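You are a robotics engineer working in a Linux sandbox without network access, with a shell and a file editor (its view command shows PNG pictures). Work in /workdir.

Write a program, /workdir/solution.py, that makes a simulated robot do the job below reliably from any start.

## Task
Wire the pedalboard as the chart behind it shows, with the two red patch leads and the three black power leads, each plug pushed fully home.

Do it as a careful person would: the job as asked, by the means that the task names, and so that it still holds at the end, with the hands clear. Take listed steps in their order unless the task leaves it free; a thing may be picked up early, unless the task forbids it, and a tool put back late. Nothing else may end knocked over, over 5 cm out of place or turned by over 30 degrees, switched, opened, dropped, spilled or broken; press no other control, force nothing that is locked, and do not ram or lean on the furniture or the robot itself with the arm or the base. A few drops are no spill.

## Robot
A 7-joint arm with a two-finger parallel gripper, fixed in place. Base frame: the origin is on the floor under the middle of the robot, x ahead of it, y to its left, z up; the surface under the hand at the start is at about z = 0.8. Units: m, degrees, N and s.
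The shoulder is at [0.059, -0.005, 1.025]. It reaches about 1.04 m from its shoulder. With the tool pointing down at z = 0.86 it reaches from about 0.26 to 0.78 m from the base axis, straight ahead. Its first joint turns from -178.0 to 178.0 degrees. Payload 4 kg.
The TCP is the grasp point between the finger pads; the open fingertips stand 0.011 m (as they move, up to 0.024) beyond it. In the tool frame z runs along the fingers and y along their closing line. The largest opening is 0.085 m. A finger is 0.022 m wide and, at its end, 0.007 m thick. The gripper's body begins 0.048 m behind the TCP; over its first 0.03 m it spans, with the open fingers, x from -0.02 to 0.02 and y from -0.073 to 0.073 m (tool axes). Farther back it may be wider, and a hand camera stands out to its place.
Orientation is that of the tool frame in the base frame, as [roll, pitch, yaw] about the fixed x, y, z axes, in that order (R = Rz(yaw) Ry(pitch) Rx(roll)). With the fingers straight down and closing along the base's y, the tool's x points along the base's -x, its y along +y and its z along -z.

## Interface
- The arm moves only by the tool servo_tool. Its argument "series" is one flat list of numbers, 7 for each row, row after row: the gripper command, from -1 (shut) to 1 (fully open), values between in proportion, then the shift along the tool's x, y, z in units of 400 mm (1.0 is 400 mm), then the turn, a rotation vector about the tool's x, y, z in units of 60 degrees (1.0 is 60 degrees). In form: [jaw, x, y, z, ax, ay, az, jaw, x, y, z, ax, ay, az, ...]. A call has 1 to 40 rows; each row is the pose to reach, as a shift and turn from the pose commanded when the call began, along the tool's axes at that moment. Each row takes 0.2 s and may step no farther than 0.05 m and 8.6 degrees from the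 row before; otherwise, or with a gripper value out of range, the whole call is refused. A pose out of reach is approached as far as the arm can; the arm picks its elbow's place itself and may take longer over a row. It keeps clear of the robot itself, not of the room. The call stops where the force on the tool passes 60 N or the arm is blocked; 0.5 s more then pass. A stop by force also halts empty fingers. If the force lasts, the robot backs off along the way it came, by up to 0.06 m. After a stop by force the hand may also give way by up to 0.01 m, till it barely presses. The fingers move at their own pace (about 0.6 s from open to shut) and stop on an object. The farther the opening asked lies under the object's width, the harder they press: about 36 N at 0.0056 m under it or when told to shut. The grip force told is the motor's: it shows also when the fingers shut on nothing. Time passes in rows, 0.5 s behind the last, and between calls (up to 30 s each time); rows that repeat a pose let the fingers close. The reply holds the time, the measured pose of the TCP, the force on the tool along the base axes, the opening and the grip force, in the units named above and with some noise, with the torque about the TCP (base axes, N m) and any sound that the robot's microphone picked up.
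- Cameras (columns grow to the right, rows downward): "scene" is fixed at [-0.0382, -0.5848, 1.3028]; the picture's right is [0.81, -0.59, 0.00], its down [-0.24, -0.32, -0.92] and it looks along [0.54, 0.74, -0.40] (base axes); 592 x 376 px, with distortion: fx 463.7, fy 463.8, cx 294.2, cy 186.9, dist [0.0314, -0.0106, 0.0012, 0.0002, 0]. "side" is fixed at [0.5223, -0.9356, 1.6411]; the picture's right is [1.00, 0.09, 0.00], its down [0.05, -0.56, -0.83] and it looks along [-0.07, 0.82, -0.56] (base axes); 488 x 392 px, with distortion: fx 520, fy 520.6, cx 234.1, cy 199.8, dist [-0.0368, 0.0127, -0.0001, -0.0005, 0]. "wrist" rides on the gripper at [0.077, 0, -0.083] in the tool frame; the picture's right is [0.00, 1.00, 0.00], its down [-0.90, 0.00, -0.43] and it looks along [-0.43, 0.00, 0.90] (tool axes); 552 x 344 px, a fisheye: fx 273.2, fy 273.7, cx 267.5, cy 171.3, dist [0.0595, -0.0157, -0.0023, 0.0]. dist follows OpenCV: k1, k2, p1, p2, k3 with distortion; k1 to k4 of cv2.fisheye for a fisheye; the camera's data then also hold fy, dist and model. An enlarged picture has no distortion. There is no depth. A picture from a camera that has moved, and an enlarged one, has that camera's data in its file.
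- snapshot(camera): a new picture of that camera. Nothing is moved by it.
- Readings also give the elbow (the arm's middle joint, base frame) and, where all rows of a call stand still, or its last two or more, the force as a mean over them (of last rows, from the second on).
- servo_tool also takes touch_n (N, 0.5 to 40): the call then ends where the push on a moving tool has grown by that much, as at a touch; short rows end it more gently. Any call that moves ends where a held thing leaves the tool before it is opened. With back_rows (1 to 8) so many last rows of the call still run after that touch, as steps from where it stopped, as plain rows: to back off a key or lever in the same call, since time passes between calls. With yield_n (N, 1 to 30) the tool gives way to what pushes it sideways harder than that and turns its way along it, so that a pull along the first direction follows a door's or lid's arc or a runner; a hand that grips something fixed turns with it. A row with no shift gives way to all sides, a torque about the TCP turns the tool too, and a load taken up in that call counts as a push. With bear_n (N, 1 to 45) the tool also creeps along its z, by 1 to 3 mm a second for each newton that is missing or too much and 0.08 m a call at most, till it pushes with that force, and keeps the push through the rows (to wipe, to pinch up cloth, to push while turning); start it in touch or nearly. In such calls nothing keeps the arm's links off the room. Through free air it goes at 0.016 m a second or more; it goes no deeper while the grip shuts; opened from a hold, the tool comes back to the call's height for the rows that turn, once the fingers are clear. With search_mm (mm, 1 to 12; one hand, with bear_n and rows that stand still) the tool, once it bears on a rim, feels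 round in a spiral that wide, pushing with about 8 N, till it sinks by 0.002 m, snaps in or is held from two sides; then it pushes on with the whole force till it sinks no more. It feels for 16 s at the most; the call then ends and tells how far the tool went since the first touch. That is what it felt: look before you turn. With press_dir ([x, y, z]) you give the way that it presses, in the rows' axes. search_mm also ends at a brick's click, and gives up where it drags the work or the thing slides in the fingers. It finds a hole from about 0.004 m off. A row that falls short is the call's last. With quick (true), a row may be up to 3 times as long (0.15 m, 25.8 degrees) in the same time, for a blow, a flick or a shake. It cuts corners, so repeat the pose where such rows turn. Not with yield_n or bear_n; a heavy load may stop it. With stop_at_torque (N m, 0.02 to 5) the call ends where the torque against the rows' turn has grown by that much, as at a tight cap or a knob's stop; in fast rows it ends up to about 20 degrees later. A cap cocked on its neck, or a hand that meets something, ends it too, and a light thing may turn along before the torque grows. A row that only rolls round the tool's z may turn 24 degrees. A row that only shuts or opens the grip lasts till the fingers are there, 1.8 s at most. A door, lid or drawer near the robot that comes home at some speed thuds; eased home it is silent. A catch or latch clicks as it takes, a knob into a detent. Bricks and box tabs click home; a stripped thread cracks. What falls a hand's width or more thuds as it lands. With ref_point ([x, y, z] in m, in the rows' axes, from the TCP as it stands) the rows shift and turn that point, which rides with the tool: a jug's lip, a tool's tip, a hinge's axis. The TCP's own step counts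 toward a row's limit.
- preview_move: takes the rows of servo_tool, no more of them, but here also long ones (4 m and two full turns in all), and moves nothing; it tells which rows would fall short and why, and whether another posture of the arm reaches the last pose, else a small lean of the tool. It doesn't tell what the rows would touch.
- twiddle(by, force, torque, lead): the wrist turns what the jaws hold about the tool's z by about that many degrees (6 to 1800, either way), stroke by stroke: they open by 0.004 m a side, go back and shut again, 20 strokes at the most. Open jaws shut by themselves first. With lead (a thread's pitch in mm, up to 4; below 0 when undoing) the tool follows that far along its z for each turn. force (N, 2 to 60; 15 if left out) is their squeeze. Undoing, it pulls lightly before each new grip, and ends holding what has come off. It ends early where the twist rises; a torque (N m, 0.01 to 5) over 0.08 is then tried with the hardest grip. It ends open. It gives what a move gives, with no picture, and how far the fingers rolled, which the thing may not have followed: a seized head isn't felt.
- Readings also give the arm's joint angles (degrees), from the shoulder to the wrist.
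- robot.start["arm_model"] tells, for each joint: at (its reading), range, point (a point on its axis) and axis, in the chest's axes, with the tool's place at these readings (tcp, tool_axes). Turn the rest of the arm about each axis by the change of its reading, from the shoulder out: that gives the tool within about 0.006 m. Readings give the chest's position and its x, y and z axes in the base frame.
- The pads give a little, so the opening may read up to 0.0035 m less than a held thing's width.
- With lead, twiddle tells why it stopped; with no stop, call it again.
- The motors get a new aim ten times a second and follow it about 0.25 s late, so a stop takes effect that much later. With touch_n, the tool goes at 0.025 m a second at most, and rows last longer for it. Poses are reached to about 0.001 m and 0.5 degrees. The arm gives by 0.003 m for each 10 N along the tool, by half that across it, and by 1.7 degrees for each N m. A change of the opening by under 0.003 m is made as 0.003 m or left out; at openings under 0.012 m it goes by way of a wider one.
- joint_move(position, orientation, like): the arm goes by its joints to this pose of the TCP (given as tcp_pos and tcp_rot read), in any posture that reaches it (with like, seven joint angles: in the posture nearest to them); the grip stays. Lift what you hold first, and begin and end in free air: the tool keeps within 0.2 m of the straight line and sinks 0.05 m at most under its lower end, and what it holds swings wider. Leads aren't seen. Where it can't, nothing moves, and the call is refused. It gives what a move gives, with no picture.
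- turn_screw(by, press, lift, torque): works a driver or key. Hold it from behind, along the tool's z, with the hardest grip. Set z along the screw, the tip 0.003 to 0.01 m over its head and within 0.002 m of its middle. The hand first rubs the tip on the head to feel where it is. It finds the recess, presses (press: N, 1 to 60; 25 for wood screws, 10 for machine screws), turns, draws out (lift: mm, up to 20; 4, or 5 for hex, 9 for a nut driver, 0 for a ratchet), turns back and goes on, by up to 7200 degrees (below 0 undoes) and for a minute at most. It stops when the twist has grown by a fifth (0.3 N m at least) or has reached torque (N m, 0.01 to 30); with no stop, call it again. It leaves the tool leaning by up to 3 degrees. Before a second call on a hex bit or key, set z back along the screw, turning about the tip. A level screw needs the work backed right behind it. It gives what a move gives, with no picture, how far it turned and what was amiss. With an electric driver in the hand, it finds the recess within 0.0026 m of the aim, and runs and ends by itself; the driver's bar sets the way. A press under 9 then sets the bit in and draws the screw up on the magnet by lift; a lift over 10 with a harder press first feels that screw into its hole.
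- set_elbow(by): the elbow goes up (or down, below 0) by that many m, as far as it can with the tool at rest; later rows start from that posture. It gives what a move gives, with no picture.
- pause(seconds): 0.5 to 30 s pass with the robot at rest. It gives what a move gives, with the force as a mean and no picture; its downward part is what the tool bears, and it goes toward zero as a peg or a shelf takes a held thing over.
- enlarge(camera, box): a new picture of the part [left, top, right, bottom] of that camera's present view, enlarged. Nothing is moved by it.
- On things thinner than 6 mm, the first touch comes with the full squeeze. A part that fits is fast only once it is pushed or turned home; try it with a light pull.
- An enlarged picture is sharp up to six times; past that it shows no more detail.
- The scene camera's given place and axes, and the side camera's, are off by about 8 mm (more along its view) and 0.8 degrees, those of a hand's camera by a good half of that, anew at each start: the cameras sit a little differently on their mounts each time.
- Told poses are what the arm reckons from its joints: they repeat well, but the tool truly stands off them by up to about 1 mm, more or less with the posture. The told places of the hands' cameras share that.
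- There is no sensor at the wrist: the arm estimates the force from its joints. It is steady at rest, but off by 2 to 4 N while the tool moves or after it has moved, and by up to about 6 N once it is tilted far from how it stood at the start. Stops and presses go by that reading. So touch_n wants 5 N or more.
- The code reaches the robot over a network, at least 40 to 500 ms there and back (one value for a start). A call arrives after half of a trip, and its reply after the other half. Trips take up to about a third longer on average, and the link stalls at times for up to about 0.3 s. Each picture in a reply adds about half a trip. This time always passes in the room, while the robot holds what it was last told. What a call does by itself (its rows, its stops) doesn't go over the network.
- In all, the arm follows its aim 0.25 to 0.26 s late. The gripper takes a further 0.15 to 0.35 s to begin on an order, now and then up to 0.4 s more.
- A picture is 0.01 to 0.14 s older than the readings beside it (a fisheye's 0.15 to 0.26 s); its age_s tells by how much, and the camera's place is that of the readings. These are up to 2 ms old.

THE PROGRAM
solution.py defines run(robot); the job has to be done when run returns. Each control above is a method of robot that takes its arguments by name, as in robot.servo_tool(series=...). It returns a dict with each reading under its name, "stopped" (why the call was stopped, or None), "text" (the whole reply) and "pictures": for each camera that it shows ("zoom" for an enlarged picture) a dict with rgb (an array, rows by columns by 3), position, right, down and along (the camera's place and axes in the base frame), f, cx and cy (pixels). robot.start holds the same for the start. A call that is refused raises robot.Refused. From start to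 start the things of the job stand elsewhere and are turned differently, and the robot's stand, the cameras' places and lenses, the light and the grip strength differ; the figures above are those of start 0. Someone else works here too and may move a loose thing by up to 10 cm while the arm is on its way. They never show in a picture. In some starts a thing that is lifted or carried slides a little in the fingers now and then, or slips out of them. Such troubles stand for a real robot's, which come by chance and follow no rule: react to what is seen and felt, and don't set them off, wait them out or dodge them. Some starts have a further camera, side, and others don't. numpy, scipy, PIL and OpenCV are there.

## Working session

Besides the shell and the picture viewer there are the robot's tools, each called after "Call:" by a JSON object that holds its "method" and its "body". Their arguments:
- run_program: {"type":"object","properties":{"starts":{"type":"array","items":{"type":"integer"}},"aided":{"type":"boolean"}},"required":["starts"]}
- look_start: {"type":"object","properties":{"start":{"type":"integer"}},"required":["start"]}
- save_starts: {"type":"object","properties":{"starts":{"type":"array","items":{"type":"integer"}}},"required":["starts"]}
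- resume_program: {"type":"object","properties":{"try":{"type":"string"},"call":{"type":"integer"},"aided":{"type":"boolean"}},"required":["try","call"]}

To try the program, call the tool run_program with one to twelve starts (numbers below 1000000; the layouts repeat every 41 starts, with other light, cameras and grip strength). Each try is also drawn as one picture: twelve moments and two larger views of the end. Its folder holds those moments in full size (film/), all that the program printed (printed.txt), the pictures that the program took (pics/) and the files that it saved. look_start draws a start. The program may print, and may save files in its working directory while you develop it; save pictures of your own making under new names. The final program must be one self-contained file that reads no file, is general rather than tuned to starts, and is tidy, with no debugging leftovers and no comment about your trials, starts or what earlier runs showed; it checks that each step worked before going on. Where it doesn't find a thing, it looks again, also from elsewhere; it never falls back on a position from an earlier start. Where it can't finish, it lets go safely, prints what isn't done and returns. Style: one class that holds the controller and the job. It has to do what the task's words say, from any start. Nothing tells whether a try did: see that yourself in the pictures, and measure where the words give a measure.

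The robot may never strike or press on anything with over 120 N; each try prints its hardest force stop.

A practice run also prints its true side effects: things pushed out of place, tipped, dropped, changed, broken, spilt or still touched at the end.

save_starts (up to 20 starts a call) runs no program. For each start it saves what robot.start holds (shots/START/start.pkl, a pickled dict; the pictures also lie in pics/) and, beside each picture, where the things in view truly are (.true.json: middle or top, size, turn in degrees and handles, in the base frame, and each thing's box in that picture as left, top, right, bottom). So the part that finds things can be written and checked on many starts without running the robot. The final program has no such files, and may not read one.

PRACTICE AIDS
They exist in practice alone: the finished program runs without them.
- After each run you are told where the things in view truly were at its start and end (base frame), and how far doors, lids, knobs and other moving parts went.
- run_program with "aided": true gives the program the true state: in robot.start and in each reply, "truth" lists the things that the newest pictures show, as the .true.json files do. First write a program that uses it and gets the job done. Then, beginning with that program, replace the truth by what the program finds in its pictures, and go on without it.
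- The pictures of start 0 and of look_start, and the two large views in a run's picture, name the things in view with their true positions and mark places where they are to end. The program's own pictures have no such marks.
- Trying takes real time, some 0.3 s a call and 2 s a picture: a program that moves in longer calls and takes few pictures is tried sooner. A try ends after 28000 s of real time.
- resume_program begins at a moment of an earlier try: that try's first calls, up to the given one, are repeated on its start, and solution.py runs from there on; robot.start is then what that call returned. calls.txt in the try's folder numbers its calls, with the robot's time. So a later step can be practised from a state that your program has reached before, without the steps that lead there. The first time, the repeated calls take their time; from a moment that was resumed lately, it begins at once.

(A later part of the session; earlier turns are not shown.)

```bash
cd /workdir && cat src/50_leads.py src/60_grasp.py
```

```text
    # ------------------------------------------------------------------ seeing the leads

    def table_view(self, pictures, middle, heading, size, resolution):
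        """Pictures from one place laid onto a level plane, with soft masks of the red and black things."""
        across, down = self.direction(heading - 90) * resolution, -self.direction(heading) * resolution
        columns, rows = (int(side / resolution) for side in size)
        origin = middle - across * columns / 2 - down * rows / 2
        shade, seen = np.ones((rows, columns, 3), np.float32), np.zeros((rows, columns), bool)
        window = int(0.032 / resolution) | 1
        for picture in pictures:
            image, covered = self.rectify(picture, origin, across, down, columns, rows)
            image = cv2.GaussianBlur(image.astype(np.float32) + 2, (0, 0), 0.6)
            ground = cv2.morphologyEx(cv2.blur(image, (3, 3)), cv2.MORPH_CLOSE, np.ones((window, window)))
            shade[covered] = (image / cv2.blur(ground, (5, 5)))[covered]
            seen |= covered
        red, green, blue = cv2.split(shade)
        redness = np.clip(((red - (green + blue) / 2) / (red + (green + blue) / 2 + 0.1) - 0.12) / 0.2, 0, 1)
        blackness = np.clip((0.72 - shade.mean(2)) / 0.3, 0, 1) * (1 - redness)
        view = SimpleNamespace(origin=origin, across=across, down=down, resolution=resolution,
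                               eye=pictures[0]['position'])
        outline = self.view_pixels(view, self.to_base(
            [[x, side * (half + 0.004), z] for x in (-0.003, BOARD_DEPTH) for side in (-1, 1)
             for half, z in ((BOARD_HALF_LENGTH, 0.0), (BOARD_HALF_LENGTH, 0.033), (PEDALS_HALF_LENGTH, 0.08))]))
        view.hidden = (~seen).astype(np.float32)
        cv2.fillConvexPoly(view.hidden, cv2.convexHull(outline.round().astype(np.int32)), 1.0)
        view.mask = {'red': redness * (1 - view.hidden), 'black': blackness * (1 - view.hidden)}
        view.leads = np.maximum(*view.mask.values())
        return view

    @staticmethod
    def view_pixels(view, points):
        """Where points appear in a table view."""
        rays = np.asarray(points, float) - view.eye
        hits = view.eye + rays * (view.origin[2] - view.eye[2]) / rays[..., 2:]
        return (hits - view.origin) @ np.column_stack([view.across, view.down]) / view.resolution ** 2

    @staticmethod
    def view_points(view, pixels):
        return view.origin + np.asarray(pixels, float) @ np.array([view.across, view.down])

    @staticmethod
    def sample(image, pixels):
        flat = pixels.reshape(-1, pixels.shape[-2], 2).astype(np.float32)
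        values = [cv2.remap(image, part[..., 0], part[..., 1], cv2.INTER_LINEAR)
                  for part in np.array_split(flat, 1 + len(flat) // 30000)]
        return np.concatenate(values).reshape(pixels.shape[:-1])

    def plug_scores(self, view, colour, middles, headings):
        """How well a plug fits the view, for each given middle of its body and heading."""
        shape = PLUGS[colour]
        own, black = view.mask[colour], view.mask['black']
        either = np.maximum(own, 0.8 * view.mask['black' if colour == 'red' else 'red'])
        ahead = np.stack([np.cos(np.radians(headings)), np.sin(np.radians(headings)), 0 * headings], -1)
        left = np.cross(UP, ahead)
        slant = (middles - view.eye) / (view.eye[2] - middles[:, 2:])
        # A round body seen at a slant looks wider and longer.
        wider = np.hypot(1, (slant * left).sum(1))[:, None]
        longer = np.abs((slant * ahead).sum(1))[:, None]
        half, radius, margin = shape.body / 2, shape.width / 2, 0.0011

        def mean(mask, along, aside):
            along, aside = np.broadcast_arrays(along + 0 * wider, aside + 0 * wider)
            points = middles[:, None] + along[..., None] * ahead[:, None] + aside[..., None] * left[:, None]
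            return self.sample(mask, self.view_pixels(view, points)).mean(1)

        flank = np.tile(np.linspace(-0.85, 0.85, 7), 2) * half
        sides = np.repeat([-1, 1], 7)
        shoulders = np.array([-0.8, -0.7, 0.7, 0.8]) * radius
        end = half + 0.66 * radius * longer
        body = mean(either, flank, sides * (radius * wider - margin))
        core = mean(own, flank, sides * radius * 0.35)
        flanks = mean(own, flank, sides * (radius * wider + margin))
        front = mean(either, end - margin, shoulders * wider) - mean(own, end + margin, shoulders * wider)
        rear = mean(either, margin - end, shoulders * wider) - mean(own, -end - 2 * margin, shoulders * wider)
        boot = mean(black, -half - np.linspace(0.4, 0.8, 4) * shape.boot, 0)
        cable = mean(either, -half - shape.boot - np.linspace(0.002, 0.008, 4), 0)
        beyond = mean(own, half + np.linspace(0.004, 0.02, 8), 0)
        return (0.3 * body + 0.2 * core - 0.35 * flanks + 0.16 * front + 0.08 * rear
                + 0.14 * boot + 0.12 * cable - 0.15 * beyond)

    def fit_plug(self, view, colour, middle, heading, reach, swing):
        """The best fitting plug within `reach` of a point and `swing` degrees of a heading."""
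        step, angle_step = 0.0015, 7.5
        while step > 0.0001:
            offsets = np.arange(-round(reach / step), round(reach / step) + 1) * step
            angles = np.arange(-round(swing / angle_step), round(swing / angle_step) + 1) * angle_step
            x, y, angle = (grid.ravel() for grid in np.meshgrid(offsets, offsets, angles))
            middles = middle + np.column_stack([x, y, 0 * x])
            scores = self.plug_scores(view, colour, middles, heading + angle)
            best = scores.argmax()
            middle, heading = middles[best], heading + angle[best]
            reach, swing, step, angle_step = step, angle_step, step / 3, angle_step / 3
        return SimpleNamespace(colour=colour, middle=middle, heading=heading, pitch=0.0, score=scores[best])

    def find_plugs(self, view, colour):
        """The plugs of a colour that lie on the table."""
        solid = cv2.morphologyEx((view.mask[colour] > 0.5).astype(np.uint8), cv2.MORPH_CLOSE, self.disc(3))
        depth = cv2.distanceTransform(solid, cv2.DIST_L2, 5) * view.resolution
        depth = cv2.GaussianBlur(depth, (0, 0), 0.002 / view.resolution)
        fits = []
        while depth.max() > 0.21 * PLUGS[colour].width and len(fits) < 60:
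            pixel = cv2.minMaxLoc(depth)[3]
            cv2.circle(depth, pixel, int(0.009 / view.resolution), 0, -1)
            point = self.view_points(view, pixel)
            if self.to_board(point)[0] > -TABLE_DEPTH - 0.04:
                fits.append(self.fit_plug(view, colour, point, 0.0, 0.006, 180))
        plugs = []
        for fit in sorted(fits, key=lambda fit: -fit.score):
            if fit.score > 0.58 and not any(self.overlap(fit, plug) for plug in plugs):
                plugs.append(fit)
        return plugs

    def overlap(self, plug, other):
        offset = plug.middle - other.middle
        return (abs(offset @ self.direction(other.heading)) < 0.026
                and abs(offset @ self.direction(other.heading + 90)) < 0.008)

    def gap_to_board(self, points):
        """The level distance of points from the pedalboard."""
        x, y, _ = np.moveaxis(self.to_board(points), -1, 0)
        return np.hypot(np.maximum(np.maximum(-x, x - BOARD_DEPTH), 0),
                        np.maximum(np.abs(y) - BOARD_HALF_LENGTH, 0))

    def along_plug(self, plug, distance):
        """The point of a plug's axis that lies so far behind its tip."""
        shape, pitch = PLUGS[plug.colour], np.radians(plug.pitch)
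        axis = self.direction(plug.heading) * np.cos(pitch) + UP * np.sin(pitch)
        return plug.middle + axis * (shape.shaft + shape.body / 2 - distance)

    def cable_end(self, view, plug):
        """The pixel at which a plug's cable leaves it, and its way there as an angle in the view."""
        shape = PLUGS[plug.colour]
        front, back = self.view_pixels(view, [plug.middle,
                                              self.along_plug(plug, shape.shaft + shape.body + shape.boot)])
        return back, np.arctan2(*(back - front)[::-1])

    def trace(self, view, plug, others):
        """Follows a plug's cable by a beam search. Gives the cost and the path to each other plug.

        The best path of a cable's length, wherever it ends, becomes the plug's cable for the time being.
        """
        stride = 0.006 / view.resolution
        other_colour = 'black' if plug.colour == 'red' else 'red'
        cable = np.max([view.mask[plug.colour], 0.7 * view.mask[other_colour], 0.6 * view.hidden], 0)
        cable = np.minimum(cv2.GaussianBlur(cable, (0, 0), 0.0008 / view.resolution) / 0.8, 1)
        turns = np.radians([0, 5, -5, 11, -11, 19, -19, 30, -30, 44, -44])
        ends = [self.cable_end(view, other) for other in others]
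        start, way = self.cable_end(view, plug)
        paths, ways, costs = start[None, None], np.array([way]), np.zeros(1)
        best = [(np.inf, None)] * len(others)
        for count in range(1, 72):
            parents = np.repeat(np.arange(len(ways)), len(turns))
            ways = (ways[:, None] + turns).ravel()
            steps = stride * np.column_stack([np.cos(ways), np.sin(ways)])
            points = paths[parents, -1, None] + steps[:, None] * np.array([[0.33], [0.67], [1]])
            costs = (costs[:, None] + 2 * turns ** 2).ravel() + 1.5 * (1 - self.sample(cable, points)).mean(1)
            cells = np.column_stack([points[:, -1] * 5 / stride, ways % (2 * np.pi) / 0.15]).round()
            order = costs.argsort()
            keep = order[np.sort(np.unique(cells[order] @ [1e6, 1e2, 1], return_index=True)[1])[:900]]
            paths = np.concatenate([paths[parents[keep]], points[keep, -1:]], 1)
            ways, costs = ways[keep], costs[keep]
            if count == 58:
                plug.cable = self.view_points(view, paths[0])
            for index, (end, end_way) in enumerate(ends):
                misses = np.linalg.norm(paths[:, -1] - end, axis=1) / stride
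                totals = (costs + 2 * np.maximum(misses - 0.6, 0) + 3 * (1 + np.cos(ways - end_way))
                          + 0.5 * max(abs(count - 59) - 6, 0))
                if totals.min() < best[index][0]:
                    best[index] = (totals.min(), self.view_points(view, paths[totals.argmin()]))
        return best

    def pair_up(self, view, plugs):
        """Gives each plug the partner at its cable's other end, and that cable's path, or None."""
        traces = [self.trace(view, plug, plugs) for plug in plugs]

        def pair_cost(first, second):
            cost = min(traces[first][second][0], traces[second][first][0], 30)
            leads = plugs[first].lead, plugs[second].lead
            cost += 20 * sum(max(0.74 - plugs[index].score, 0) for index in (first, second))
            return cost if None in leads else cost - 3 if leads[0] == leads[1] else cost + 8

        def cheapest(rest):
            if not rest:
                return 0.0, []
            first, options = rest[0], []
            for second in rest:
                cost, pairs = cheapest([index for index in rest if index not in (first, second)])
                if second == first:
                    options.append((cost + np.clip(80 * (plugs[first].score - 0.6), 0, 20), pairs))
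                else:
                    options.append((cost + pair_cost(first, second), pairs + [(first, second)]))
            return min(options)

        for plug in plugs:
            plug.partner = None
        for first, second in cheapest(list(range(len(plugs))))[1]:
            (cost, path), (back_cost, back_path) = traces[first][second], traces[second][first]
            path = path if cost < back_cost else back_path[::-1]
            plugs[first].partner, plugs[first].cable = plugs[second], path
            plugs[second].partner, plugs[second].cable = plugs[first], path[::-1]

    def guess_partner(self, plug):
        """Gives a plug the partner that must lie hidden at the end of its cable."""
        shape, way = PLUGS[plug.colour], plug.cable[-1] - plug.cable[-4]
        heading = np.degrees(np.arctan2(way[1], way[0]))
        middle = plug.cable[-1] + (shape.boot + shape.body / 2) * self.direction(heading)
        plug.partner = SimpleNamespace(colour=plug.colour, middle=middle, heading=heading, pitch=0.0, score=0.0,
                                       partner=plug, cable=plug.cable[::-1])
        return plug.partner

    def plug_outline(self, plug, eye):
        """Points of a plug's outline as seen from behind and above: their places, outward ways and parts."""
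        shape = PLUGS[plug.colour]
        tip = self.along_plug(plug, 0)
        axis = tip - self.along_plug(plug, 1)
        side = np.cross(plug.middle - eye, axis)
        side /= np.linalg.norm(side)
        top = np.cross(side, axis)
        top *= np.sign(top @ (eye - plug.middle))
        radius, back = shape.width / 2, shape.shaft + shape.body
        outline = []
        for sign in (-1, 1):
            for distance in np.linspace(shape.shaft + 0.002, back - 0.002, 12):
                outline.append((tip - distance * axis + sign * radius * side, sign * side, 'flank'))
            for share in np.linspace(0.5, 0.85, 5):
                width = np.interp(share, (0, 1), shape.boot_widths)
                outline.append((tip - (back + share * shape.boot) * axis + sign * width / 2 * side,
                                sign * side, 'boot'))
        for angle in np.radians(np.linspace(-40, 40, 9)):
            rim = (radius - 0.0003) * (np.sin(angle) * side + np.cos(angle) * top)
            outline.append((tip - (shape.shaft + 0.0003) * axis + rim, axis, 'front'))
        return [np.array(column) for column in zip(*outline)]

    def find_edges(self, picture, plug, reach):
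        """Where a plug's outline lies in a picture: pixels, their outward ways per metre, and which are clear."""
        points, outward, parts = self.plug_outline(plug, picture['position'])
        pixels = self.project(picture, points)
        ways = (self.project(picture, points + 0.001 * outward) - pixels) / 0.001
        red, green, _ = cv2.split(cv2.GaussianBlur(picture['rgb'].astype(np.float32), (0, 0), 1.0))
        offsets = np.arange(-reach, reach, 0.00005)
        probes = pixels[:, None] + offsets[:, None] * ways[:, None]
        profiles = self.sample(-np.sqrt(red / np.percentile(red, 80)), probes)
        if plug.colour == 'red':
            profiles[parts != 'boot'] = self.sample((red - green) / (red + green + 40), probes)[parts != 'boot']
        drops = profiles[:, :-10] - profiles[:, 10:]
        peaks = drops.max(1, keepdims=True)
        near = np.abs(np.arange(drops.shape[1]) - drops.argmax(1)[:, None]) < 8
        weights = np.maximum(drops - 0.6 * peaks, 0) * near + 1e-9
        found = weights @ offsets[5:-5] / weights.sum(1)
        return pixels + found[:, None] * ways, ways, peaks[:, 0] > 0.1, parts

    @staticmethod
    def shifted(plug, change):
        """A plug moved by x, y, z, heading and pitch."""
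        return SimpleNamespace(colour=plug.colour, middle=plug.middle + change[:3],
                               heading=plug.heading + change[3], pitch=plug.pitch + change[4])

    def fit_outline(self, pictures, plug):
        """Fits a plug's place in space to its edges in the pictures."""
        for reach in (0.0025, 0.0012):
            edges = [self.find_edges(picture, plug, reach) for picture in pictures]

            def misfits(change):
                trial, parts = self.shifted(plug, change), [change / [0.01, 0.01, 0.01, 10, 10]]
                for picture, (pixels, ways, clear, _) in zip(pictures, edges):
                    misses = self.project(picture, self.plug_outline(trial, picture['position'])[0]) - pixels
                    parts.append(((misses * ways).sum(1) / (ways * ways).sum(1))[clear] / 0.0001)
                return np.concatenate(parts)

            fit = least_squares(misfits, np.zeros(5), loss='soft_l1', x_scale=[0.001, 0.001, 0.001, 1, 1])
            plug = self.shifted(plug, fit.x)
        plug.support = np.sum(np.abs(fit.fun[5:]) < 2.5) / sum(len(edge[0]) for edge in edges)
        return plug

    # ------------------------------------------------------------------ picking a plug up

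    def plugged(self, index):
        """A plug as it sits in a socket."""
        colour = SOCKET_COLOUR[index]
        middle = self.socket(index) - self.direction(self.board[2]) * PLUGS[colour].body / 2
        return SimpleNamespace(colour=colour, middle=middle, heading=self.board[2], pitch=0.0, score=1.0,
                               lead=self.filled.get(index))

    def survey(self, aside):
        """Looks at the whole table from above, so far to the left of its middle, and gives the view."""
        for _ in range(3):
            pose = self.board_pose(-0.12, 0.0, 0.31, tilt=4.0)
            self.rise()
            self.set_opening(FULL_OPENING)
            self.move(pose)
            self.take_working_posture(pose)
            if not (self.board_has_moved() or self.board_in_doubt):
                break
            self.locate_board()
            self.board_in_doubt = False
        if aside:
            self.move(self.board_pose(-0.12, aside, 0.31, tilt=4.0))
        pictures = [self.zoom(self.to_base([[x, y + side * 0.15, 0] for x in (0.0, -0.3) for side in (-1, 1)]))
                    for y in (-0.3, 0.3, 0.0)]
        return self.table_view(pictures, self.to_base([-0.11, 0, 0.006]), self.board[2], (0.92, 0.42), 0.0008)

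    def hand_heading(self, heading):
        """The same heading, counted the way round that the hand turns to it from the sockets."""
        return self.wrap(heading, self.board[2] + 20)

    def turnable(self, point, heading):
        """The nearest heading to which the wrist can turn over a point."""
        return np.clip(heading, self.bearing(point) - 160, self.bearing(point) + 195)

    def can_face(self, plug):
        heading = self.hand_heading(plug.heading)
        return self.turnable(plug.middle, heading) == heading

    def measure_plug(self, plug):
        """Looks at a plug closely from two sides. Gives the plug and the two views, or None."""
        shape, heading = PLUGS[plug.colour], self.hand_heading(plug.heading)
        ahead, left = self.direction(heading), self.direction(heading + 90)
        spot = np.array([*plug.middle[:2], self.table + shape.width / 2])
        pictures, views, rays = [], [], []
        for side in (-1, 1):
            place = spot + 0.035 * ahead + 0.04 * side * left
            self.move(self.within_reach([*place[:2], self.table + TRAVEL_HEIGHT, heading, 0, 0]))
            pictures.append(self.zoom([spot + 0.055 * (a * ahead + b * left) for a in (-1, 1) for b in (-1, 1)]))
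            views.append(self.table_view(pictures[-1:], spot, heading, (0.14, 0.14), 0.0004))
            plug = self.fit_plug(views[-1], plug.colour, spot, heading, 0.018, 22.5)
            if plug.score < 0.58:
                return None
            rays.append(plug.middle - views[-1].eye)
        shares = np.linalg.lstsq(np.column_stack([rays[0], -rays[1]]), views[1].eye - views[0].eye, rcond=None)[0]
        plug.middle = np.mean([view.eye + share * ray for view, share, ray in zip(views, shares, rays)], 0)
        plug = self.fit_outline(pictures, plug)
        if plug.support < 0.35:
            return None
        if abs(plug.pitch) < 3:
            plug.pitch = 0.0
        resting = self.table + shape.width / 2 + shape.body / 2 * np.sin(np.radians(abs(plug.pitch)))
        if plug.middle[2] < resting + 0.002:
            ray = plug.middle - (views[0].eye + views[1].eye) / 2
            plug.middle = plug.middle + ray * (resting - plug.middle[2]) / ray[2]
        return plug, views

    def reach_left(self, pose):
        """How much farther from the shoulder the wrist could go."""
        wrist = pose[:3] - WRIST_TO_TCP * self.rotation(pose)[:, 2]
        return ARM_REACH - np.linalg.norm(wrist - self.shoulder())

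    def within_reach(self, pose):
        """The pose, drawn toward the shoulder if the arm is too short for it."""
        pose = np.array(pose, float)
        while self.reach_left(pose) < 0.015:
            pose[:3] -= 0.005 * self.direction(self.bearing(pose))
        return pose

    def hand_clearance(self, pose, opening):
        """The least distance of the hand from the board and from the plugs that sit in it."""
        heights = np.array([0, 0.015, 0.03, 0.04, 0.051, 0.064, 0.078, 0.095])
        half_widths = np.array([0.007, 0.010, 0.016, 0.021, 0.031, 0.038, 0.044, 0.051]) + opening / 2
        half_depths = np.array([0.011, 0.011, 0.014, 0.02, 0.02, 0.02, 0.02, 0.02])
        local = [[a * depth, b * width, FINGER_REACH - height]
                 for height, width, depth in zip(heights, half_widths, half_depths)
                 for a in (-1, 0, 1) for b in np.linspace(-1, 1, 9)]
        local += [[x, y, FINGER_REACH - 0.09] for x in (-0.058, 0.095) for y in (-0.03, 0, 0.03)]
        points = self.to_board(pose[:3] + np.array(local) @ self.rotation(pose).T)
        boxes = [([0, -BOARD_HALF_LENGTH, -1], [BOARD_DEPTH, BOARD_HALF_LENGTH, 0.031]),
                 ([0, -PEDALS_HALF_LENGTH, -1], [BOARD_DEPTH, PEDALS_HALF_LENGTH, 0.079]),
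                 ([0.015, -PEDALS_HALF_LENGTH, -1], [BOARD_DEPTH, PEDALS_HALF_LENGTH, 0.093])]
        boxes += [([-0.04, SOCKET_Y[index] - 0.007, -1], [0, SOCKET_Y[index] + 0.007, SOCKET_HEIGHT + 0.007])
                  for index in self.filled]
        return min(np.linalg.norm(np.maximum(np.maximum(low - points, points - high), 0), axis=1).min()
                   for low, high in boxes)

    def clutter(self, views, point, heading, half_length, near, far):
        """How much of the two strips beside a point is taken up by leads."""
        along, aside = np.meshgrid(np.linspace(-half_length, half_length, 13), np.linspace(near, far, 7))
        points = np.array([point + along.reshape(-1, 1) * self.direction(heading)
                           + aside.reshape(-1, 1) * self.direction(heading + side) for side in (-90, 90)])
        return 2 * np.mean([self.sample(view.leads, self.view_pixels(view, points)) for view in views])

    def plan_grasp(self, plug, views):
        """The best way to take a plug, with a cost that is 0 if all is clear and 10 or more if there is no room."""
        shape, plans = PLUGS[plug.colour], []
        radius = shape.width / 2
        for shift, gap in product(shape.grip_shifts, (0.005, 0.003)):
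            point, opening = self.along_plug(plug, shape.grip + shift), shape.width + 2 * gap
            clutter = self.clutter(views, point, plug.heading, 0.012, radius + 0.0025, radius + gap + 0.008)
            for lean, roll in ((0, 0), (0, 6), (0, -6), (0, 12), (0, -12), (8, 0), (15, 0), (8, 6), (8, -6)):
                pose = np.array([*point, self.hand_heading(plug.heading), plug.pitch + lean, roll])
                lowest = 0.0014 + np.sin(np.radians(np.abs(pose[4:]))) @ [0.011, opening / 2 + 0.007]
                depth = min(point[2] - self.table - lowest, radius - 0.0014)
                pose[:3] -= (FINGER_REACH - depth) * self.rotation(pose)[:, 2]
                room = min(self.hand_clearance(pose, opening) - 0.004, self.reach_left(pose))
                cost = (6 * clutter + 20 * abs(shift) + 60 * (0.005 - gap) + 0.03 * (abs(roll) + lean)
                        + 40 * max(0.004 - room, 0) + 10 * (room < 0) + 10 * (depth < 0.001))
                plans.append(SimpleNamespace(pose=pose, opening=opening, lean=lean, depth=depth,
                                             clutter=clutter, cost=cost))
                if room > 0.004:
                    break
        return min(plans, key=lambda plan: plan.cost)

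    def work_fingers(self, opening):
        self.set_opening(opening)
        return self.servo([self.aim] * 2)['opening']

    def pinch(self, plan, widths):
        """Lowers the open fingers as planned and shuts them. Tells whether they hold something that wide."""
        self.set_opening(plan.opening)
        if not self.move(np.r_[plan.pose[:2], self.table + TRAVEL_HEIGHT, plan.pose[3:]]):
            return False
        self.move(plan.pose + [0, 0, 0.008, 0, 0, 0], step=0.005, touch_n=10)
        if self.pose[2] < plan.pose[2] + 0.011:
            self.move(plan.pose, step=0.001, touch_n=6)
        if self.reading['stopped']:
            self.move(self.pose + [0, 0, 0.0005, 0, 0, 0])
        if self.pose[2] - plan.pose[2] < plan.depth - 0.0015:
            if widths[0] < self.work_fingers(0.0) < widths[1]:
                return True
            self.work_fingers(plan.opening)
        self.rise()
        return False

    def grasp(self, plug, plan):
        """Takes a plug as planned. Gives how it is held, with its tip in the tool frame, or None."""
        width = PLUGS[plug.colour].width
        if not self.pinch(plan, (width - 0.0025, width + 0.001)):
            return None
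        tip = self.axes.T @ (self.along_plug(plug, 0) - self.pose[:3]) * [1, 0, 1]
        return SimpleNamespace(colour=plug.colour, tip=tip, lean=plan.lean, opening=self.reading['opening'],
                               taken_at=self.pose)

    def rise(self):
        """Goes straight up to where the hand is free to travel."""
        if self.pose[2] < self.table + TRAVEL_HEIGHT - 0.005:
            self.move(np.r_[self.pose[:2], self.table + TRAVEL_HEIGHT, self.pose[3:]], step=0.02)
```

```bash
cd /workdir && cat src/65_shift.py src/70_insert.py src/80_job.py src/tail.py
```

```text
    # ------------------------------------------------------------------ moving a plug to a better place

    def free_spot(self, view, plug):
        """A clear place on the table where a plug will stay, as a plug that lies there."""
        shape = PLUGS[plug.colour]
        free = (view.leads < 0.4).astype(np.uint8)
        own = self.view_pixels(view, [self.along_plug(plug, 0), *plug.cable[:25]]).round().astype(np.int32)
        cv2.polylines(free, [own[:2]], False, 1, int((shape.width + 0.006) / view.resolution))
        cv2.polylines(free, [own], False, 1, int((shape.cable + 0.005) / view.resolution))
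        room = cv2.distanceTransform(free, cv2.DIST_L2, 5) * view.resolution
        x, y = (grid.ravel() for grid in np.meshgrid(np.arange(-0.19, -0.08, 0.005), np.arange(-0.32, 0.32, 0.005)))
        middles = self.to_base(np.column_stack([x, y, 0 * x + shape.width / 2]))
        costs = (10 * np.linalg.norm(middles - plug.middle, axis=1)
                 + 30 * np.maximum(np.linalg.norm((middles - self.shoulder())[:, :2], axis=1) - 0.68, 0))
        headings = self.board[2] + np.clip(self.hand_heading(plug.heading) - self.board[2], -100, 140) + 0 * x
        if plug.is_last:
            # A lead that is plugged in at one end rests in a wide bow; from a narrow one it springs shut.
            aside = y - SOCKET_Y[self.half_plugged()[0]]
            headings = self.board[2] + np.degrees(np.arctan2(0.75 * aside, x + 0.2))
            costs += 40 * np.maximum(shape.bow - np.abs(aside), 0) + 40 * np.maximum(np.hypot(aside, x) - 0.27, 0)
        ahead = np.column_stack([np.cos(np.radians(headings)), np.sin(np.radians(headings)), 0 * x])
        axes = middles[:, None] + np.linspace(-0.025, 0.025, 5)[:, None] * ahead[:, None]
        costs += 150 * np.maximum(0.026 - self.sample(room, self.view_pixels(view, axes)).min(1), 0)
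        for spot in self.bad_spots:
            costs += np.exp(-(np.linalg.norm(middles - spot, axis=1) / 0.025) ** 2)
        return SimpleNamespace(colour=plug.colour, middle=middles[costs.argmin()], heading=headings[costs.argmin()])

    def plan_cable_grasp(self, view, plug, spot):
        """The best way to take a plug's cable, as near to the plug as there is room."""
        plans, opening = [], 0.017
        for count in range(2, min(36, len(plug.cable) - 2)):
            point, ahead = plug.cable[count], plug.cable[count - 2] - plug.cable[count + 2]
            heading = np.degrees(np.arctan2(ahead[1], ahead[0]))
            turn = self.wrap(spot.heading - heading)
            axis = self.view_pixels(view, plug.cable[count - 2:count + 3])
            cost = (0.05 * count + 0.1 * max(count - 18, 0)
                    + 6 * self.clutter([view], point, heading, 0.013, 0.006, 0.018)
                    + 10 * max(0.6 - self.sample(view.mask[plug.colour], axis).mean(), 0)
                    + 10 * (self.to_board(point)[0] < -TABLE_DEPTH)
                    + sum(np.exp(-(np.linalg.norm(point - bad) / 0.012) ** 2) for bad in self.bad_spots))
            for half_turn in (0, 180):
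                pose = np.array([*point[:2], self.table + FINGER_REACH + 0.0003,
                                 self.hand_heading(heading + half_turn), 0, 0])
                room = min(self.hand_clearance(pose, opening) - 0.005, self.reach_left(pose))
                blocked = room < 0 or self.turnable(point, pose[3]) != pose[3]
                lost_turn = abs(self.turnable(spot.middle, pose[3] + turn) - pose[3] - turn)
                plans.append(SimpleNamespace(pose=pose, opening=opening, depth=0.004, point=point,
                                             heading=heading, turn=turn, length=0.006 * count,
                                             cost=cost + 10 * blocked + lost_turn / 50 + half_turn / 900))
        return min(plans, key=lambda plan: plan.cost)

    def within_tether(self, pose, length):
        """The pose, drawn in so that so much cable stays slack between the fingers and the plugged end."""
        anchor = self.plugged(self.half_plugged()[0])
        shape = PLUGS[anchor.colour]
        offset = pose[:3] - FINGER_REACH * UP - self.along_plug(anchor, shape.shaft + shape.body + shape.boot)
        radius = np.sqrt(max((length - 0.03) ** 2 - offset[2] ** 2, 0.05 ** 2))
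        return pose - np.r_[offset[:2] * max(1 - radius / np.linalg.norm(offset[:2]), 0), 0, 0, 0, 0]

    def set_down(self, pose):
        """Lowers what the fingers hold to the table and lets it go."""
        if self.move(np.r_[pose[:2], max(self.pose[2], pose[2]), pose[3:]], step=0.005, touch_n=PULL_LIMIT):
            self.move(pose + [0, 0, 0.002, 0, 0, 0], step=0.005, touch_n=8)
        else:
            self.move(np.r_[self.pose[:2], pose[2] + 0.002, self.pose[3:]], step=0.005, touch_n=8)
        self.let_go()

    def shift(self, view, plug):
        """Draws a plug that can't be taken where it lies to a clear place, by its cable."""
        shape = PLUGS[plug.colour]
        self.bad_spots.append(plug.middle)
        spot = self.free_spot(view, plug)
        plan = self.plan_cable_grasp(view, plug, spot)
        if plan.cost >= 10 or not self.pinch(plan, (0.001, shape.cable + 0.003)):
            self.bad_spots.append(plan.point)
            return
        # Backing off first frees a plug from under the rail or another cable.
        backed = plan.pose + np.r_[0.015 * UP - 0.02 * self.direction(plan.heading), 0, 0, 0]
        if self.hand_clearance(backed, plan.opening) < 0.004:
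            backed[:2] = plan.pose[:2]
        lifted = backed + [0, 0, min(0.03 + 0.6 * plan.length, 0.1), 0, 0, 0]
        place = spot.middle - (shape.body / 2 + shape.boot + plan.length) * self.direction(spot.heading)
        goal = self.within_reach([*place[:2], plan.pose[2], self.turnable(place, plan.pose[3] + plan.turn), 0, 0])
        if plug.is_last:
            backed, lifted, goal = (self.within_tether(pose, CABLE_LENGTH - plan.length)
                                    for pose in (backed, lifted, goal))
        while self.hand_clearance(goal, plan.opening) < 0.006:
            goal[:3] -= 0.005 * self.direction(self.board[2])
        self.move(backed, lifted, step=0.005, touch_n=PULL_LIMIT)
        self.set_down(goal)

    # ------------------------------------------------------------------ plugging in

    def tip_pose(self, held, point):
        """The pose that has the held plug face the sockets, its tip at a point of the board frame."""
        pose = self.board_pose(*point, tilt=held.lean)
        pose[:3] -= self.rotation(pose) @ held.tip
        return pose

    def tip_depth(self, held):
        return self.to_board(self.pose[:3] + self.axes @ held.tip)[0]

    def holds(self, held):
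        return abs(self.reading['opening'] - held.opening) < 0.002

    def carry(self, held, index, landing):
        """Takes the held plug over the place in front of its socket, setting its partner down at a landing."""
        goal = self.tip_pose(held, [-FAR_STANDOFF, SOCKET_Y[index], 0])
        goal[2] = self.table + TRAVEL_HEIGHT
        waypoints = [np.r_[self.pose[:2], goal[2], self.pose[3:]]]
        if landing is not None:
            waypoints += [self.within_reach(np.r_[self.pose[:2], self.table + 0.27, self.pose[3], 0, 0]),
                          self.within_reach(self.board_pose(-0.1, landing, 0.34)),
                          self.within_reach(self.board_pose(-0.1, landing, 0.27))]
        for waypoint in waypoints + [goal]:
            self.move(waypoint, step=0.01, touch_n=PULL_LIMIT)
            if self.reading['stopped'] or not self.holds(held):
                return False
        return self.is_at(goal)

    def approach(self, held, point):
        """Brings the held plug's tip to a point, feeling its way, and lets the arm settle."""
        for _ in range(3):
            if self.move(self.tip_pose(held, point), step=0.005, touch_n=10):
                return self.move(self.tip_pose(held, point)) and self.holds(held)
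            if np.linalg.norm(self.reading['force']) > PULL_LIMIT or not self.holds(held):
                break
        return False

    def line_up(self, held, index):
        """Lines the held plug up with its socket. Gives the hole's place in the board frame, or None."""
        hole = np.array([0, SOCKET_Y[index], SOCKET_HEIGHT])
        if not self.approach(held, hole - [FAR_STANDOFF, 0, 0]):
            return None
        held.tip, held.lean = self.see_grip(self.look_at_grip(), held)
        free_length = -held.tip[0] - FINGER_WIDTH / 2
        if free_length < PLUGS[held.colour].shaft + 0.001 or not self.approach(held, hole - [STANDOFF, 0, 0]):
            return None
        picture = self.look_at_grip()
        pixel = self.find_sockets(picture, [index], 0.005).get(index)
        if pixel is not None:
            seen = self.project(picture, self.to_base(hole + np.vstack([np.zeros(3), 0.001 * np.eye(3)])))
            doubt = np.array([1.5, 1.0, 0.8])
            hole += 0.001 * doubt * (np.linalg.pinv((seen[1:] - seen[0]).T * doubt) @ (pixel - seen[0]))
        return hole

    def press(self, held, force, rows=7, twist=0.0, **options):
        """Pushes toward the board with a force, twisting the plug to and fro so that it doesn't bind."""
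        rolls = twist * np.sin(np.pi / 2 * np.arange(1, rows + 1)) * (np.arange(rows) < rows - 1)
        way = self.axes.T @ self.direction(self.board[2])
        series = [value for roll in rolls for value in (self.jaw, 0, 0, 0, *(way * roll / 60))]
        self.note(self.robot.servo_tool(series=[float(value) for value in series], bear_n=force,
                                        press_dir=way.tolist(), ref_point=held.tip.tolist(), **options))
        self.aim = self.pose

    def enter(self, held, hole):
        """Finds the hole with the plug's tip and slides the plug in as far as it goes lightly."""
        self.move(self.tip_pose(held, hole - [0.006, 0, 0]))
        self.move(self.tip_pose(held, hole + [PLUGS[held.colour].shaft - 0.003, 0, 0]), step=0.002, touch_n=5)
        self.press(held, 10)
        if not self.snapped and self.tip_depth(held) < hole[0] + 0.004:
            self.press(held, 10, rows=3, search_mm=4)
            self.press(held, 10)

    def push_home(self, held):
        """Pushes harder and harder till the plug snaps home, unless it is jammed or the board gives way."""
        shaft, force = PLUGS[held.colour].shaft, 10
        while not self.snapped:
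            force += 3
            least = 0.003 if force < 20 else max(shaft - 0.014, 0.003)
            if force > 31 or not (self.holds(held) and least < self.tip_depth(held) < shaft + 0.01):
                self.board_in_doubt = True
                return False
            self.press(held, force, twist=6)
        # The snap comes a little short of the seat.
        self.press(held, force + 2, rows=3)
        self.board_in_doubt |= self.tip_depth(held) > shaft + 0.0025
        return True

    def insert(self, held, hole):
        """Puts the lined-up plug into the hole and lets go, or draws it back. Tells whether it stays in."""
        self.snapped = False
        self.enter(held, hole)
        home = self.push_home(held)
        self.press(held, 2, rows=5)
        if not home:
            depth, ahead = self.tip_depth(held), np.r_[self.direction(self.board[2]), 0, 0, 0]
            start = self.pose
            self.move(start - (depth + FAR_STANDOFF) * ahead, step=0.002, touch_n=10)
            if depth < 0.004 or not self.holds(held) or self.tip_depth(held) < depth - 0.004:
                return False
            self.move(start)
        self.let_go()
        return True

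    def reseat(self, index, gap):
        """Takes a plug that stands out of its socket and pushes it home."""
        plug = self.plugged(index)
        plug.middle -= gap * self.direction(plug.heading)
        shape = PLUGS[plug.colour]
        depth = shape.width / 2 - 0.0014
        pose = np.array([*self.along_plug(plug, shape.grip) + (FINGER_REACH - depth) * UP, plug.heading, 0, 0])
        held = self.grasp(plug, SimpleNamespace(pose=pose, opening=shape.width + 0.009, depth=depth, lean=0))
        if held is not None:
            self.snapped = gap < 0.002
            self.push_home(held)
            self.press(held, 2, rows=5)
            self.let_go()

    def check_seats(self):
        """Looks at the plugged sockets and sees to a plug that has come loose. Tells whether all was well."""
        self.rise()
        for pedal in range(4):
            sockets = [index for index in self.filled if index // 3 == pedal]
            middle = SOCKET_Y[3 * pedal + 1]
            self.set_opening(FULL_OPENING)
            if not sockets or not self.move(self.board_pose(-0.06, middle, 0.14)):
                continue
            picture = self.zoom(self.to_base([[x, middle + side * 0.045, SOCKET_HEIGHT]
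                                              for x in (-0.07, 0.005) for side in (-1, 1)]))
            for index in sockets:
                gap = self.see_seat(picture, index)
                if gap is None and self.look_at_sockets([index], reach=0.004):
                    del self.filled[index]
                    return False
                if gap is not None and gap > 0.0015 and self.reseated.count(index) < 2:
                    self.reseated.append(index)
                    self.reseat(index, gap)
                    return False
        return True

    def let_go(self):
        """Opens the fingers a little wider than what they hold and lifts them away."""
        self.work_fingers(max(self.reading['opening'] + 0.009, 0.017))
        self.rise()

    # ------------------------------------------------------------------ the job

    def half_plugged(self):
        """The filled and the empty socket of the lead that is in hand, or None."""
        for _, first, second in self.chart:
            if (first in self.filled) != (second in self.filled):
                return (first, second) if first in self.filled else (second, first)
        return None

    def loose_plugs(self, view):
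        """The plugs on the table, each with its partner. The last one of the lead in hand is marked."""
        found = []
        for colour in PLUGS:
            count = sum(SOCKET_COLOUR[index] == colour and index not in self.filled
                        for lead in self.chart for index in lead[1:])
            plugs = self.find_plugs(view, colour)[:count + 2] if count else []
            for plug in plugs:
                plug.lead = next((old.lead for old in self.remembered if old.colour == colour
                                  and np.linalg.norm(old.middle - plug.middle) < 0.012
                                  and abs(self.wrap(old.heading - plug.heading)) < 20), None)
            fixed = [self.plugged(self.half_plugged()[0])] if count % 2 else []
            self.pair_up(view, plugs + fixed)
            paired = [plug for plug in plugs if plug.partner is not None]
            paired += [self.guess_partner(plug) for plug in fixed if plug.partner is None]
            for plug in plugs:
                if plug.partner is None and plug.score > 0.72 and len(paired) < count:
                    paired += [plug, self.guess_partner(plug)]
            for plug in paired:
                plug.is_last = bool(fixed) and plug.partner is fixed[0]
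            found += paired
        for plug in found:
            plug.lead = plug.partner.lead if plug.is_last else min(id(plug), id(plug.partner))
        self.remembered = found
        return found

    def cover_cost(self, lead, plugs):
        """How much the loop of a finished lead would lie in the way of taking the plugs."""
        left, right = SOCKET_Y[list(lead[1:])]
        angles, half = np.linspace(0, np.pi, 40), (left - right) / 2
        depth = np.sqrt(2 * (CABLE_LENGTH / np.pi) ** 2 - half ** 2)
        loop = np.column_stack([-0.04 - depth * np.sin(angles), right + half * (1 + np.cos(angles))])
        gaps = [np.linalg.norm(loop - self.to_board(plug.middle)[:2], axis=1).min() for plug in plugs]
        return sum(np.exp(-(gap / 0.03) ** 2) for gap in gaps)

    def order_cost(self, pairs, leads):
        """The least cost of wiring the leads of the chart with the pairs of plugs, over all orders."""
        if not pairs:
            return 0.0
        return min((self.step_cost(pair, lead, pairs, leads) for pair in pairs for lead in leads
                    if lead[0] == pair[0].colour), default=0.0)

    def step_cost(self, pair, lead, pairs, leads):
        others = [other for other in pairs if other is not pair]
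        way = abs(self.to_board(pair[0].middle)[1] - SOCKET_Y[list(lead[1:])].mean())
        buried = (lead[0] == 'black') * sum(other[0].colour == 'red' for other in others)
        return (self.cover_cost(lead, [plug for other in others for plug in other]) + 20 * way ** 2 + buried
                + self.order_cost(others, [other for other in leads if other is not lead]))

    def choose(self, view, plugs):
        """The plug to begin the next lead with, its socket, and where its partner is to land."""
        pairs = [(plug, plug.partner) for plug in plugs if id(plug) < id(plug.partner)]
        leads = [lead for lead in self.chart if lead[1] not in self.filled]
        grasps = {id(plug): self.plan_grasp(plug, [view]).cost + 5 * (plug.score == 0 or not self.can_face(plug))
                  for plug in plugs}
        options = []
        for pair, lead in product(pairs, leads):
            if pair[0].colour != lead[0]:
                continue
            later = self.step_cost(pair, lead, pairs, leads)
            for plug, (side, index) in product(pair, ((-1, lead[1]), (1, lead[2]))):
                twisted = side * (plug.partner.middle - plug.middle) @ self.direction(plug.heading + 90) < 0
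                cost, landing = later + grasps[id(plug)] + 1.5 * twisted, None
                partner = self.to_board(plug.partner.middle)
                if plug.colour == 'red':
                    landing = SOCKET_Y[index] + side * 0.18
                    spot = [-0.11, landing, 0.006]
                    cost += 3 * abs(landing - partner[1]) + 30 * max(abs(landing) - 0.29, 0)
                    cost += sum(np.exp(-(np.linalg.norm(self.to_board(other.middle) - spot) / 0.05) ** 2)
                                for other in plugs if other.lead != plug.lead)
                else:
                    span = np.hypot(partner[0] + 0.04, partner[1] - SOCKET_Y[index])
                    cost += 0.5 * min(grasps[id(plug.partner)], 3) + 5 * abs(span - 0.2)
                    cost += 5 * max(side * (SOCKET_Y[index] - partner[1]), 0)
                    # The partner stays put if it lies farther from the board; else it is swept to the rail.
                    cost += 1.5 * (partner[0] > self.to_board(plug.middle)[0])
                options.append((cost, plug, index, landing))
        return min(options, key=lambda option: option[0])[1:] if options else None

    def take(self, view, plug, tries):
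        """Picks a plug up. Gives how it is held, or None; a plug that lies badly is moved instead."""
        self.set_opening(0.021)
        heading = self.turnable(plug.middle, self.hand_heading(plug.heading))
        self.move(self.within_reach([*plug.middle[:2], self.table + 0.2, heading, 0, 0]))
        held = None
        if self.can_face(plug):
            measured = self.measure_plug(plug)
            if measured is None and tries == 0:
                return None
            plan = self.plan_grasp(*measured) if measured else None
            if plan and plan.cost < 10 and plan.clutter < 0.12 + 0.08 * tries:
                held = self.grasp(measured[0], plan)
        if held is None:
            self.shift(view, plug)
        return held

    def plug_in(self, view, plug, index, landing, tries):
        """Takes a plug from the table and puts it into a socket. Tells whether that worked."""
        held = self.take(view, plug, tries)
        if held is None:
            return False
        hole = self.line_up(held, index) if self.carry(held, index, landing) else None
        if hole is not None and self.insert(held, hole):
            self.filled[index] = plug.lead
            return True
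        if self.holds(held):
            if self.to_board(self.pose)[0] > -0.1:
                self.move(np.r_[self.pose[:2], max(self.pose[2], self.table + 0.1), self.pose[3:]],
                          step=0.005, touch_n=PULL_LIMIT)
            self.set_down(held.taken_at)
        else:
            self.let_go()
        return False

    def find_board(self):
        """Finds the board roughly and turns the wrist over. Gives a picture of the wall behind the board."""
        pictures = self.robot.start['pictures']
        boards = (self.board_by_colour(pictures[name]) for name in ('scene', 'side', 'wrist') if name in pictures)
        board = next((board for board in boards if board is not None), None)
        self.turn_wrist_over(self.bearing(self.pose if board is None else board))
        for bearing in (0, 40, -40, 80, -80):
            if board is None and self.look_ahead(bearing):
                board = self.board_by_colour(self.snapshot())
        if board is None:
            raise Unfinished('the pedalboard was not found')
        self.board = board
        return self.snapshot()

    def prepare(self):
        """Finds the board, calibrates the hand camera and reads the chart."""
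        wall = self.find_board()
        for aside in (0.0, 0.08, -0.08):
            self.take_working_posture(self.board_pose(-0.13, aside, 0.33, tilt=18.0))
            board = self.board_by_colour(self.snapshot())
            self.board, self.wrist_error = self.board if board is None else board, np.zeros(6)
            if self.calibrate():
                break
        else:
            raise Unfinished('the sockets were not found')
        self.chart = self.read_chart(self.corrected(wall, self.wrist_error))
        for turn in (0, 12, -12, 24, -24):
            if not self.chart:
                self.take_working_posture(self.board_pose(-0.13, 0.0, 0.33, tilt=18.0))
                self.look_ahead(self.bearing(self.board) + turn)
                self.chart = self.read_chart(self.snapshot())
        if not self.chart:
            raise Unfinished('the chart could not be read')

    def next_step(self, view):
        """The plug to take next, its socket, and where its partner is to land; or None if none is seen."""
        plugs = self.loose_plugs(view)
        if self.half_plugged():
            return next(((plug, self.half_plugged()[1], None) for plug in plugs if plug.is_last), None)
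        return self.choose(view, plugs)

    def wire(self):
        """Plugs the leads in one by one, looking anew before each plug."""
        tries = 0
        while len(self.filled) < 2 * len(self.chart) or not self.check_seats():
            if tries == MOST_TRIES:
                raise Unfinished('a plug could not be found, taken or pushed home')
            view = self.survey(aside=(0.0, 0.1, -0.1)[tries % 3])
            if tries % 4 == 3 and not self.check_seats():
                view = self.survey(aside=0.0)
            step = self.next_step(view)
            if step is not None and self.plug_in(view, *step, tries):
                tries, self.bad_spots = 0, []
            else:
                tries += 1

    def do_job(self):
        """Does the job and leaves the hand open above the table. Prints what isn't done."""
        try:
            self.prepare()
            self.wire()
        except (Unfinished, self.robot.Refused) as trouble:
            print(f'Stopped: {trouble}.')
            for colour, first, second in self.chart or []:
                if first not in self.filled or second not in self.filled:
                    print(f'Not done: the {colour} lead from {SOCKET_NAMES[first]} to {SOCKET_NAMES[second]}.')
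            if not self.chart:
                print('Not done: no lead is plugged in.')
            if self.jaw < -0.9:
                self.set_down(np.r_[self.pose[:2], self.table + FINGER_REACH, self.pose[3], 0, 0])
        self.rise()
        self.set_opening(FULL_OPENING)
        self.move(np.r_[self.pose[:2], max(self.pose[2], self.table + 0.25), self.pose[3:]])



def run(robot):
    PedalboardWiring(robot).do_job()
```

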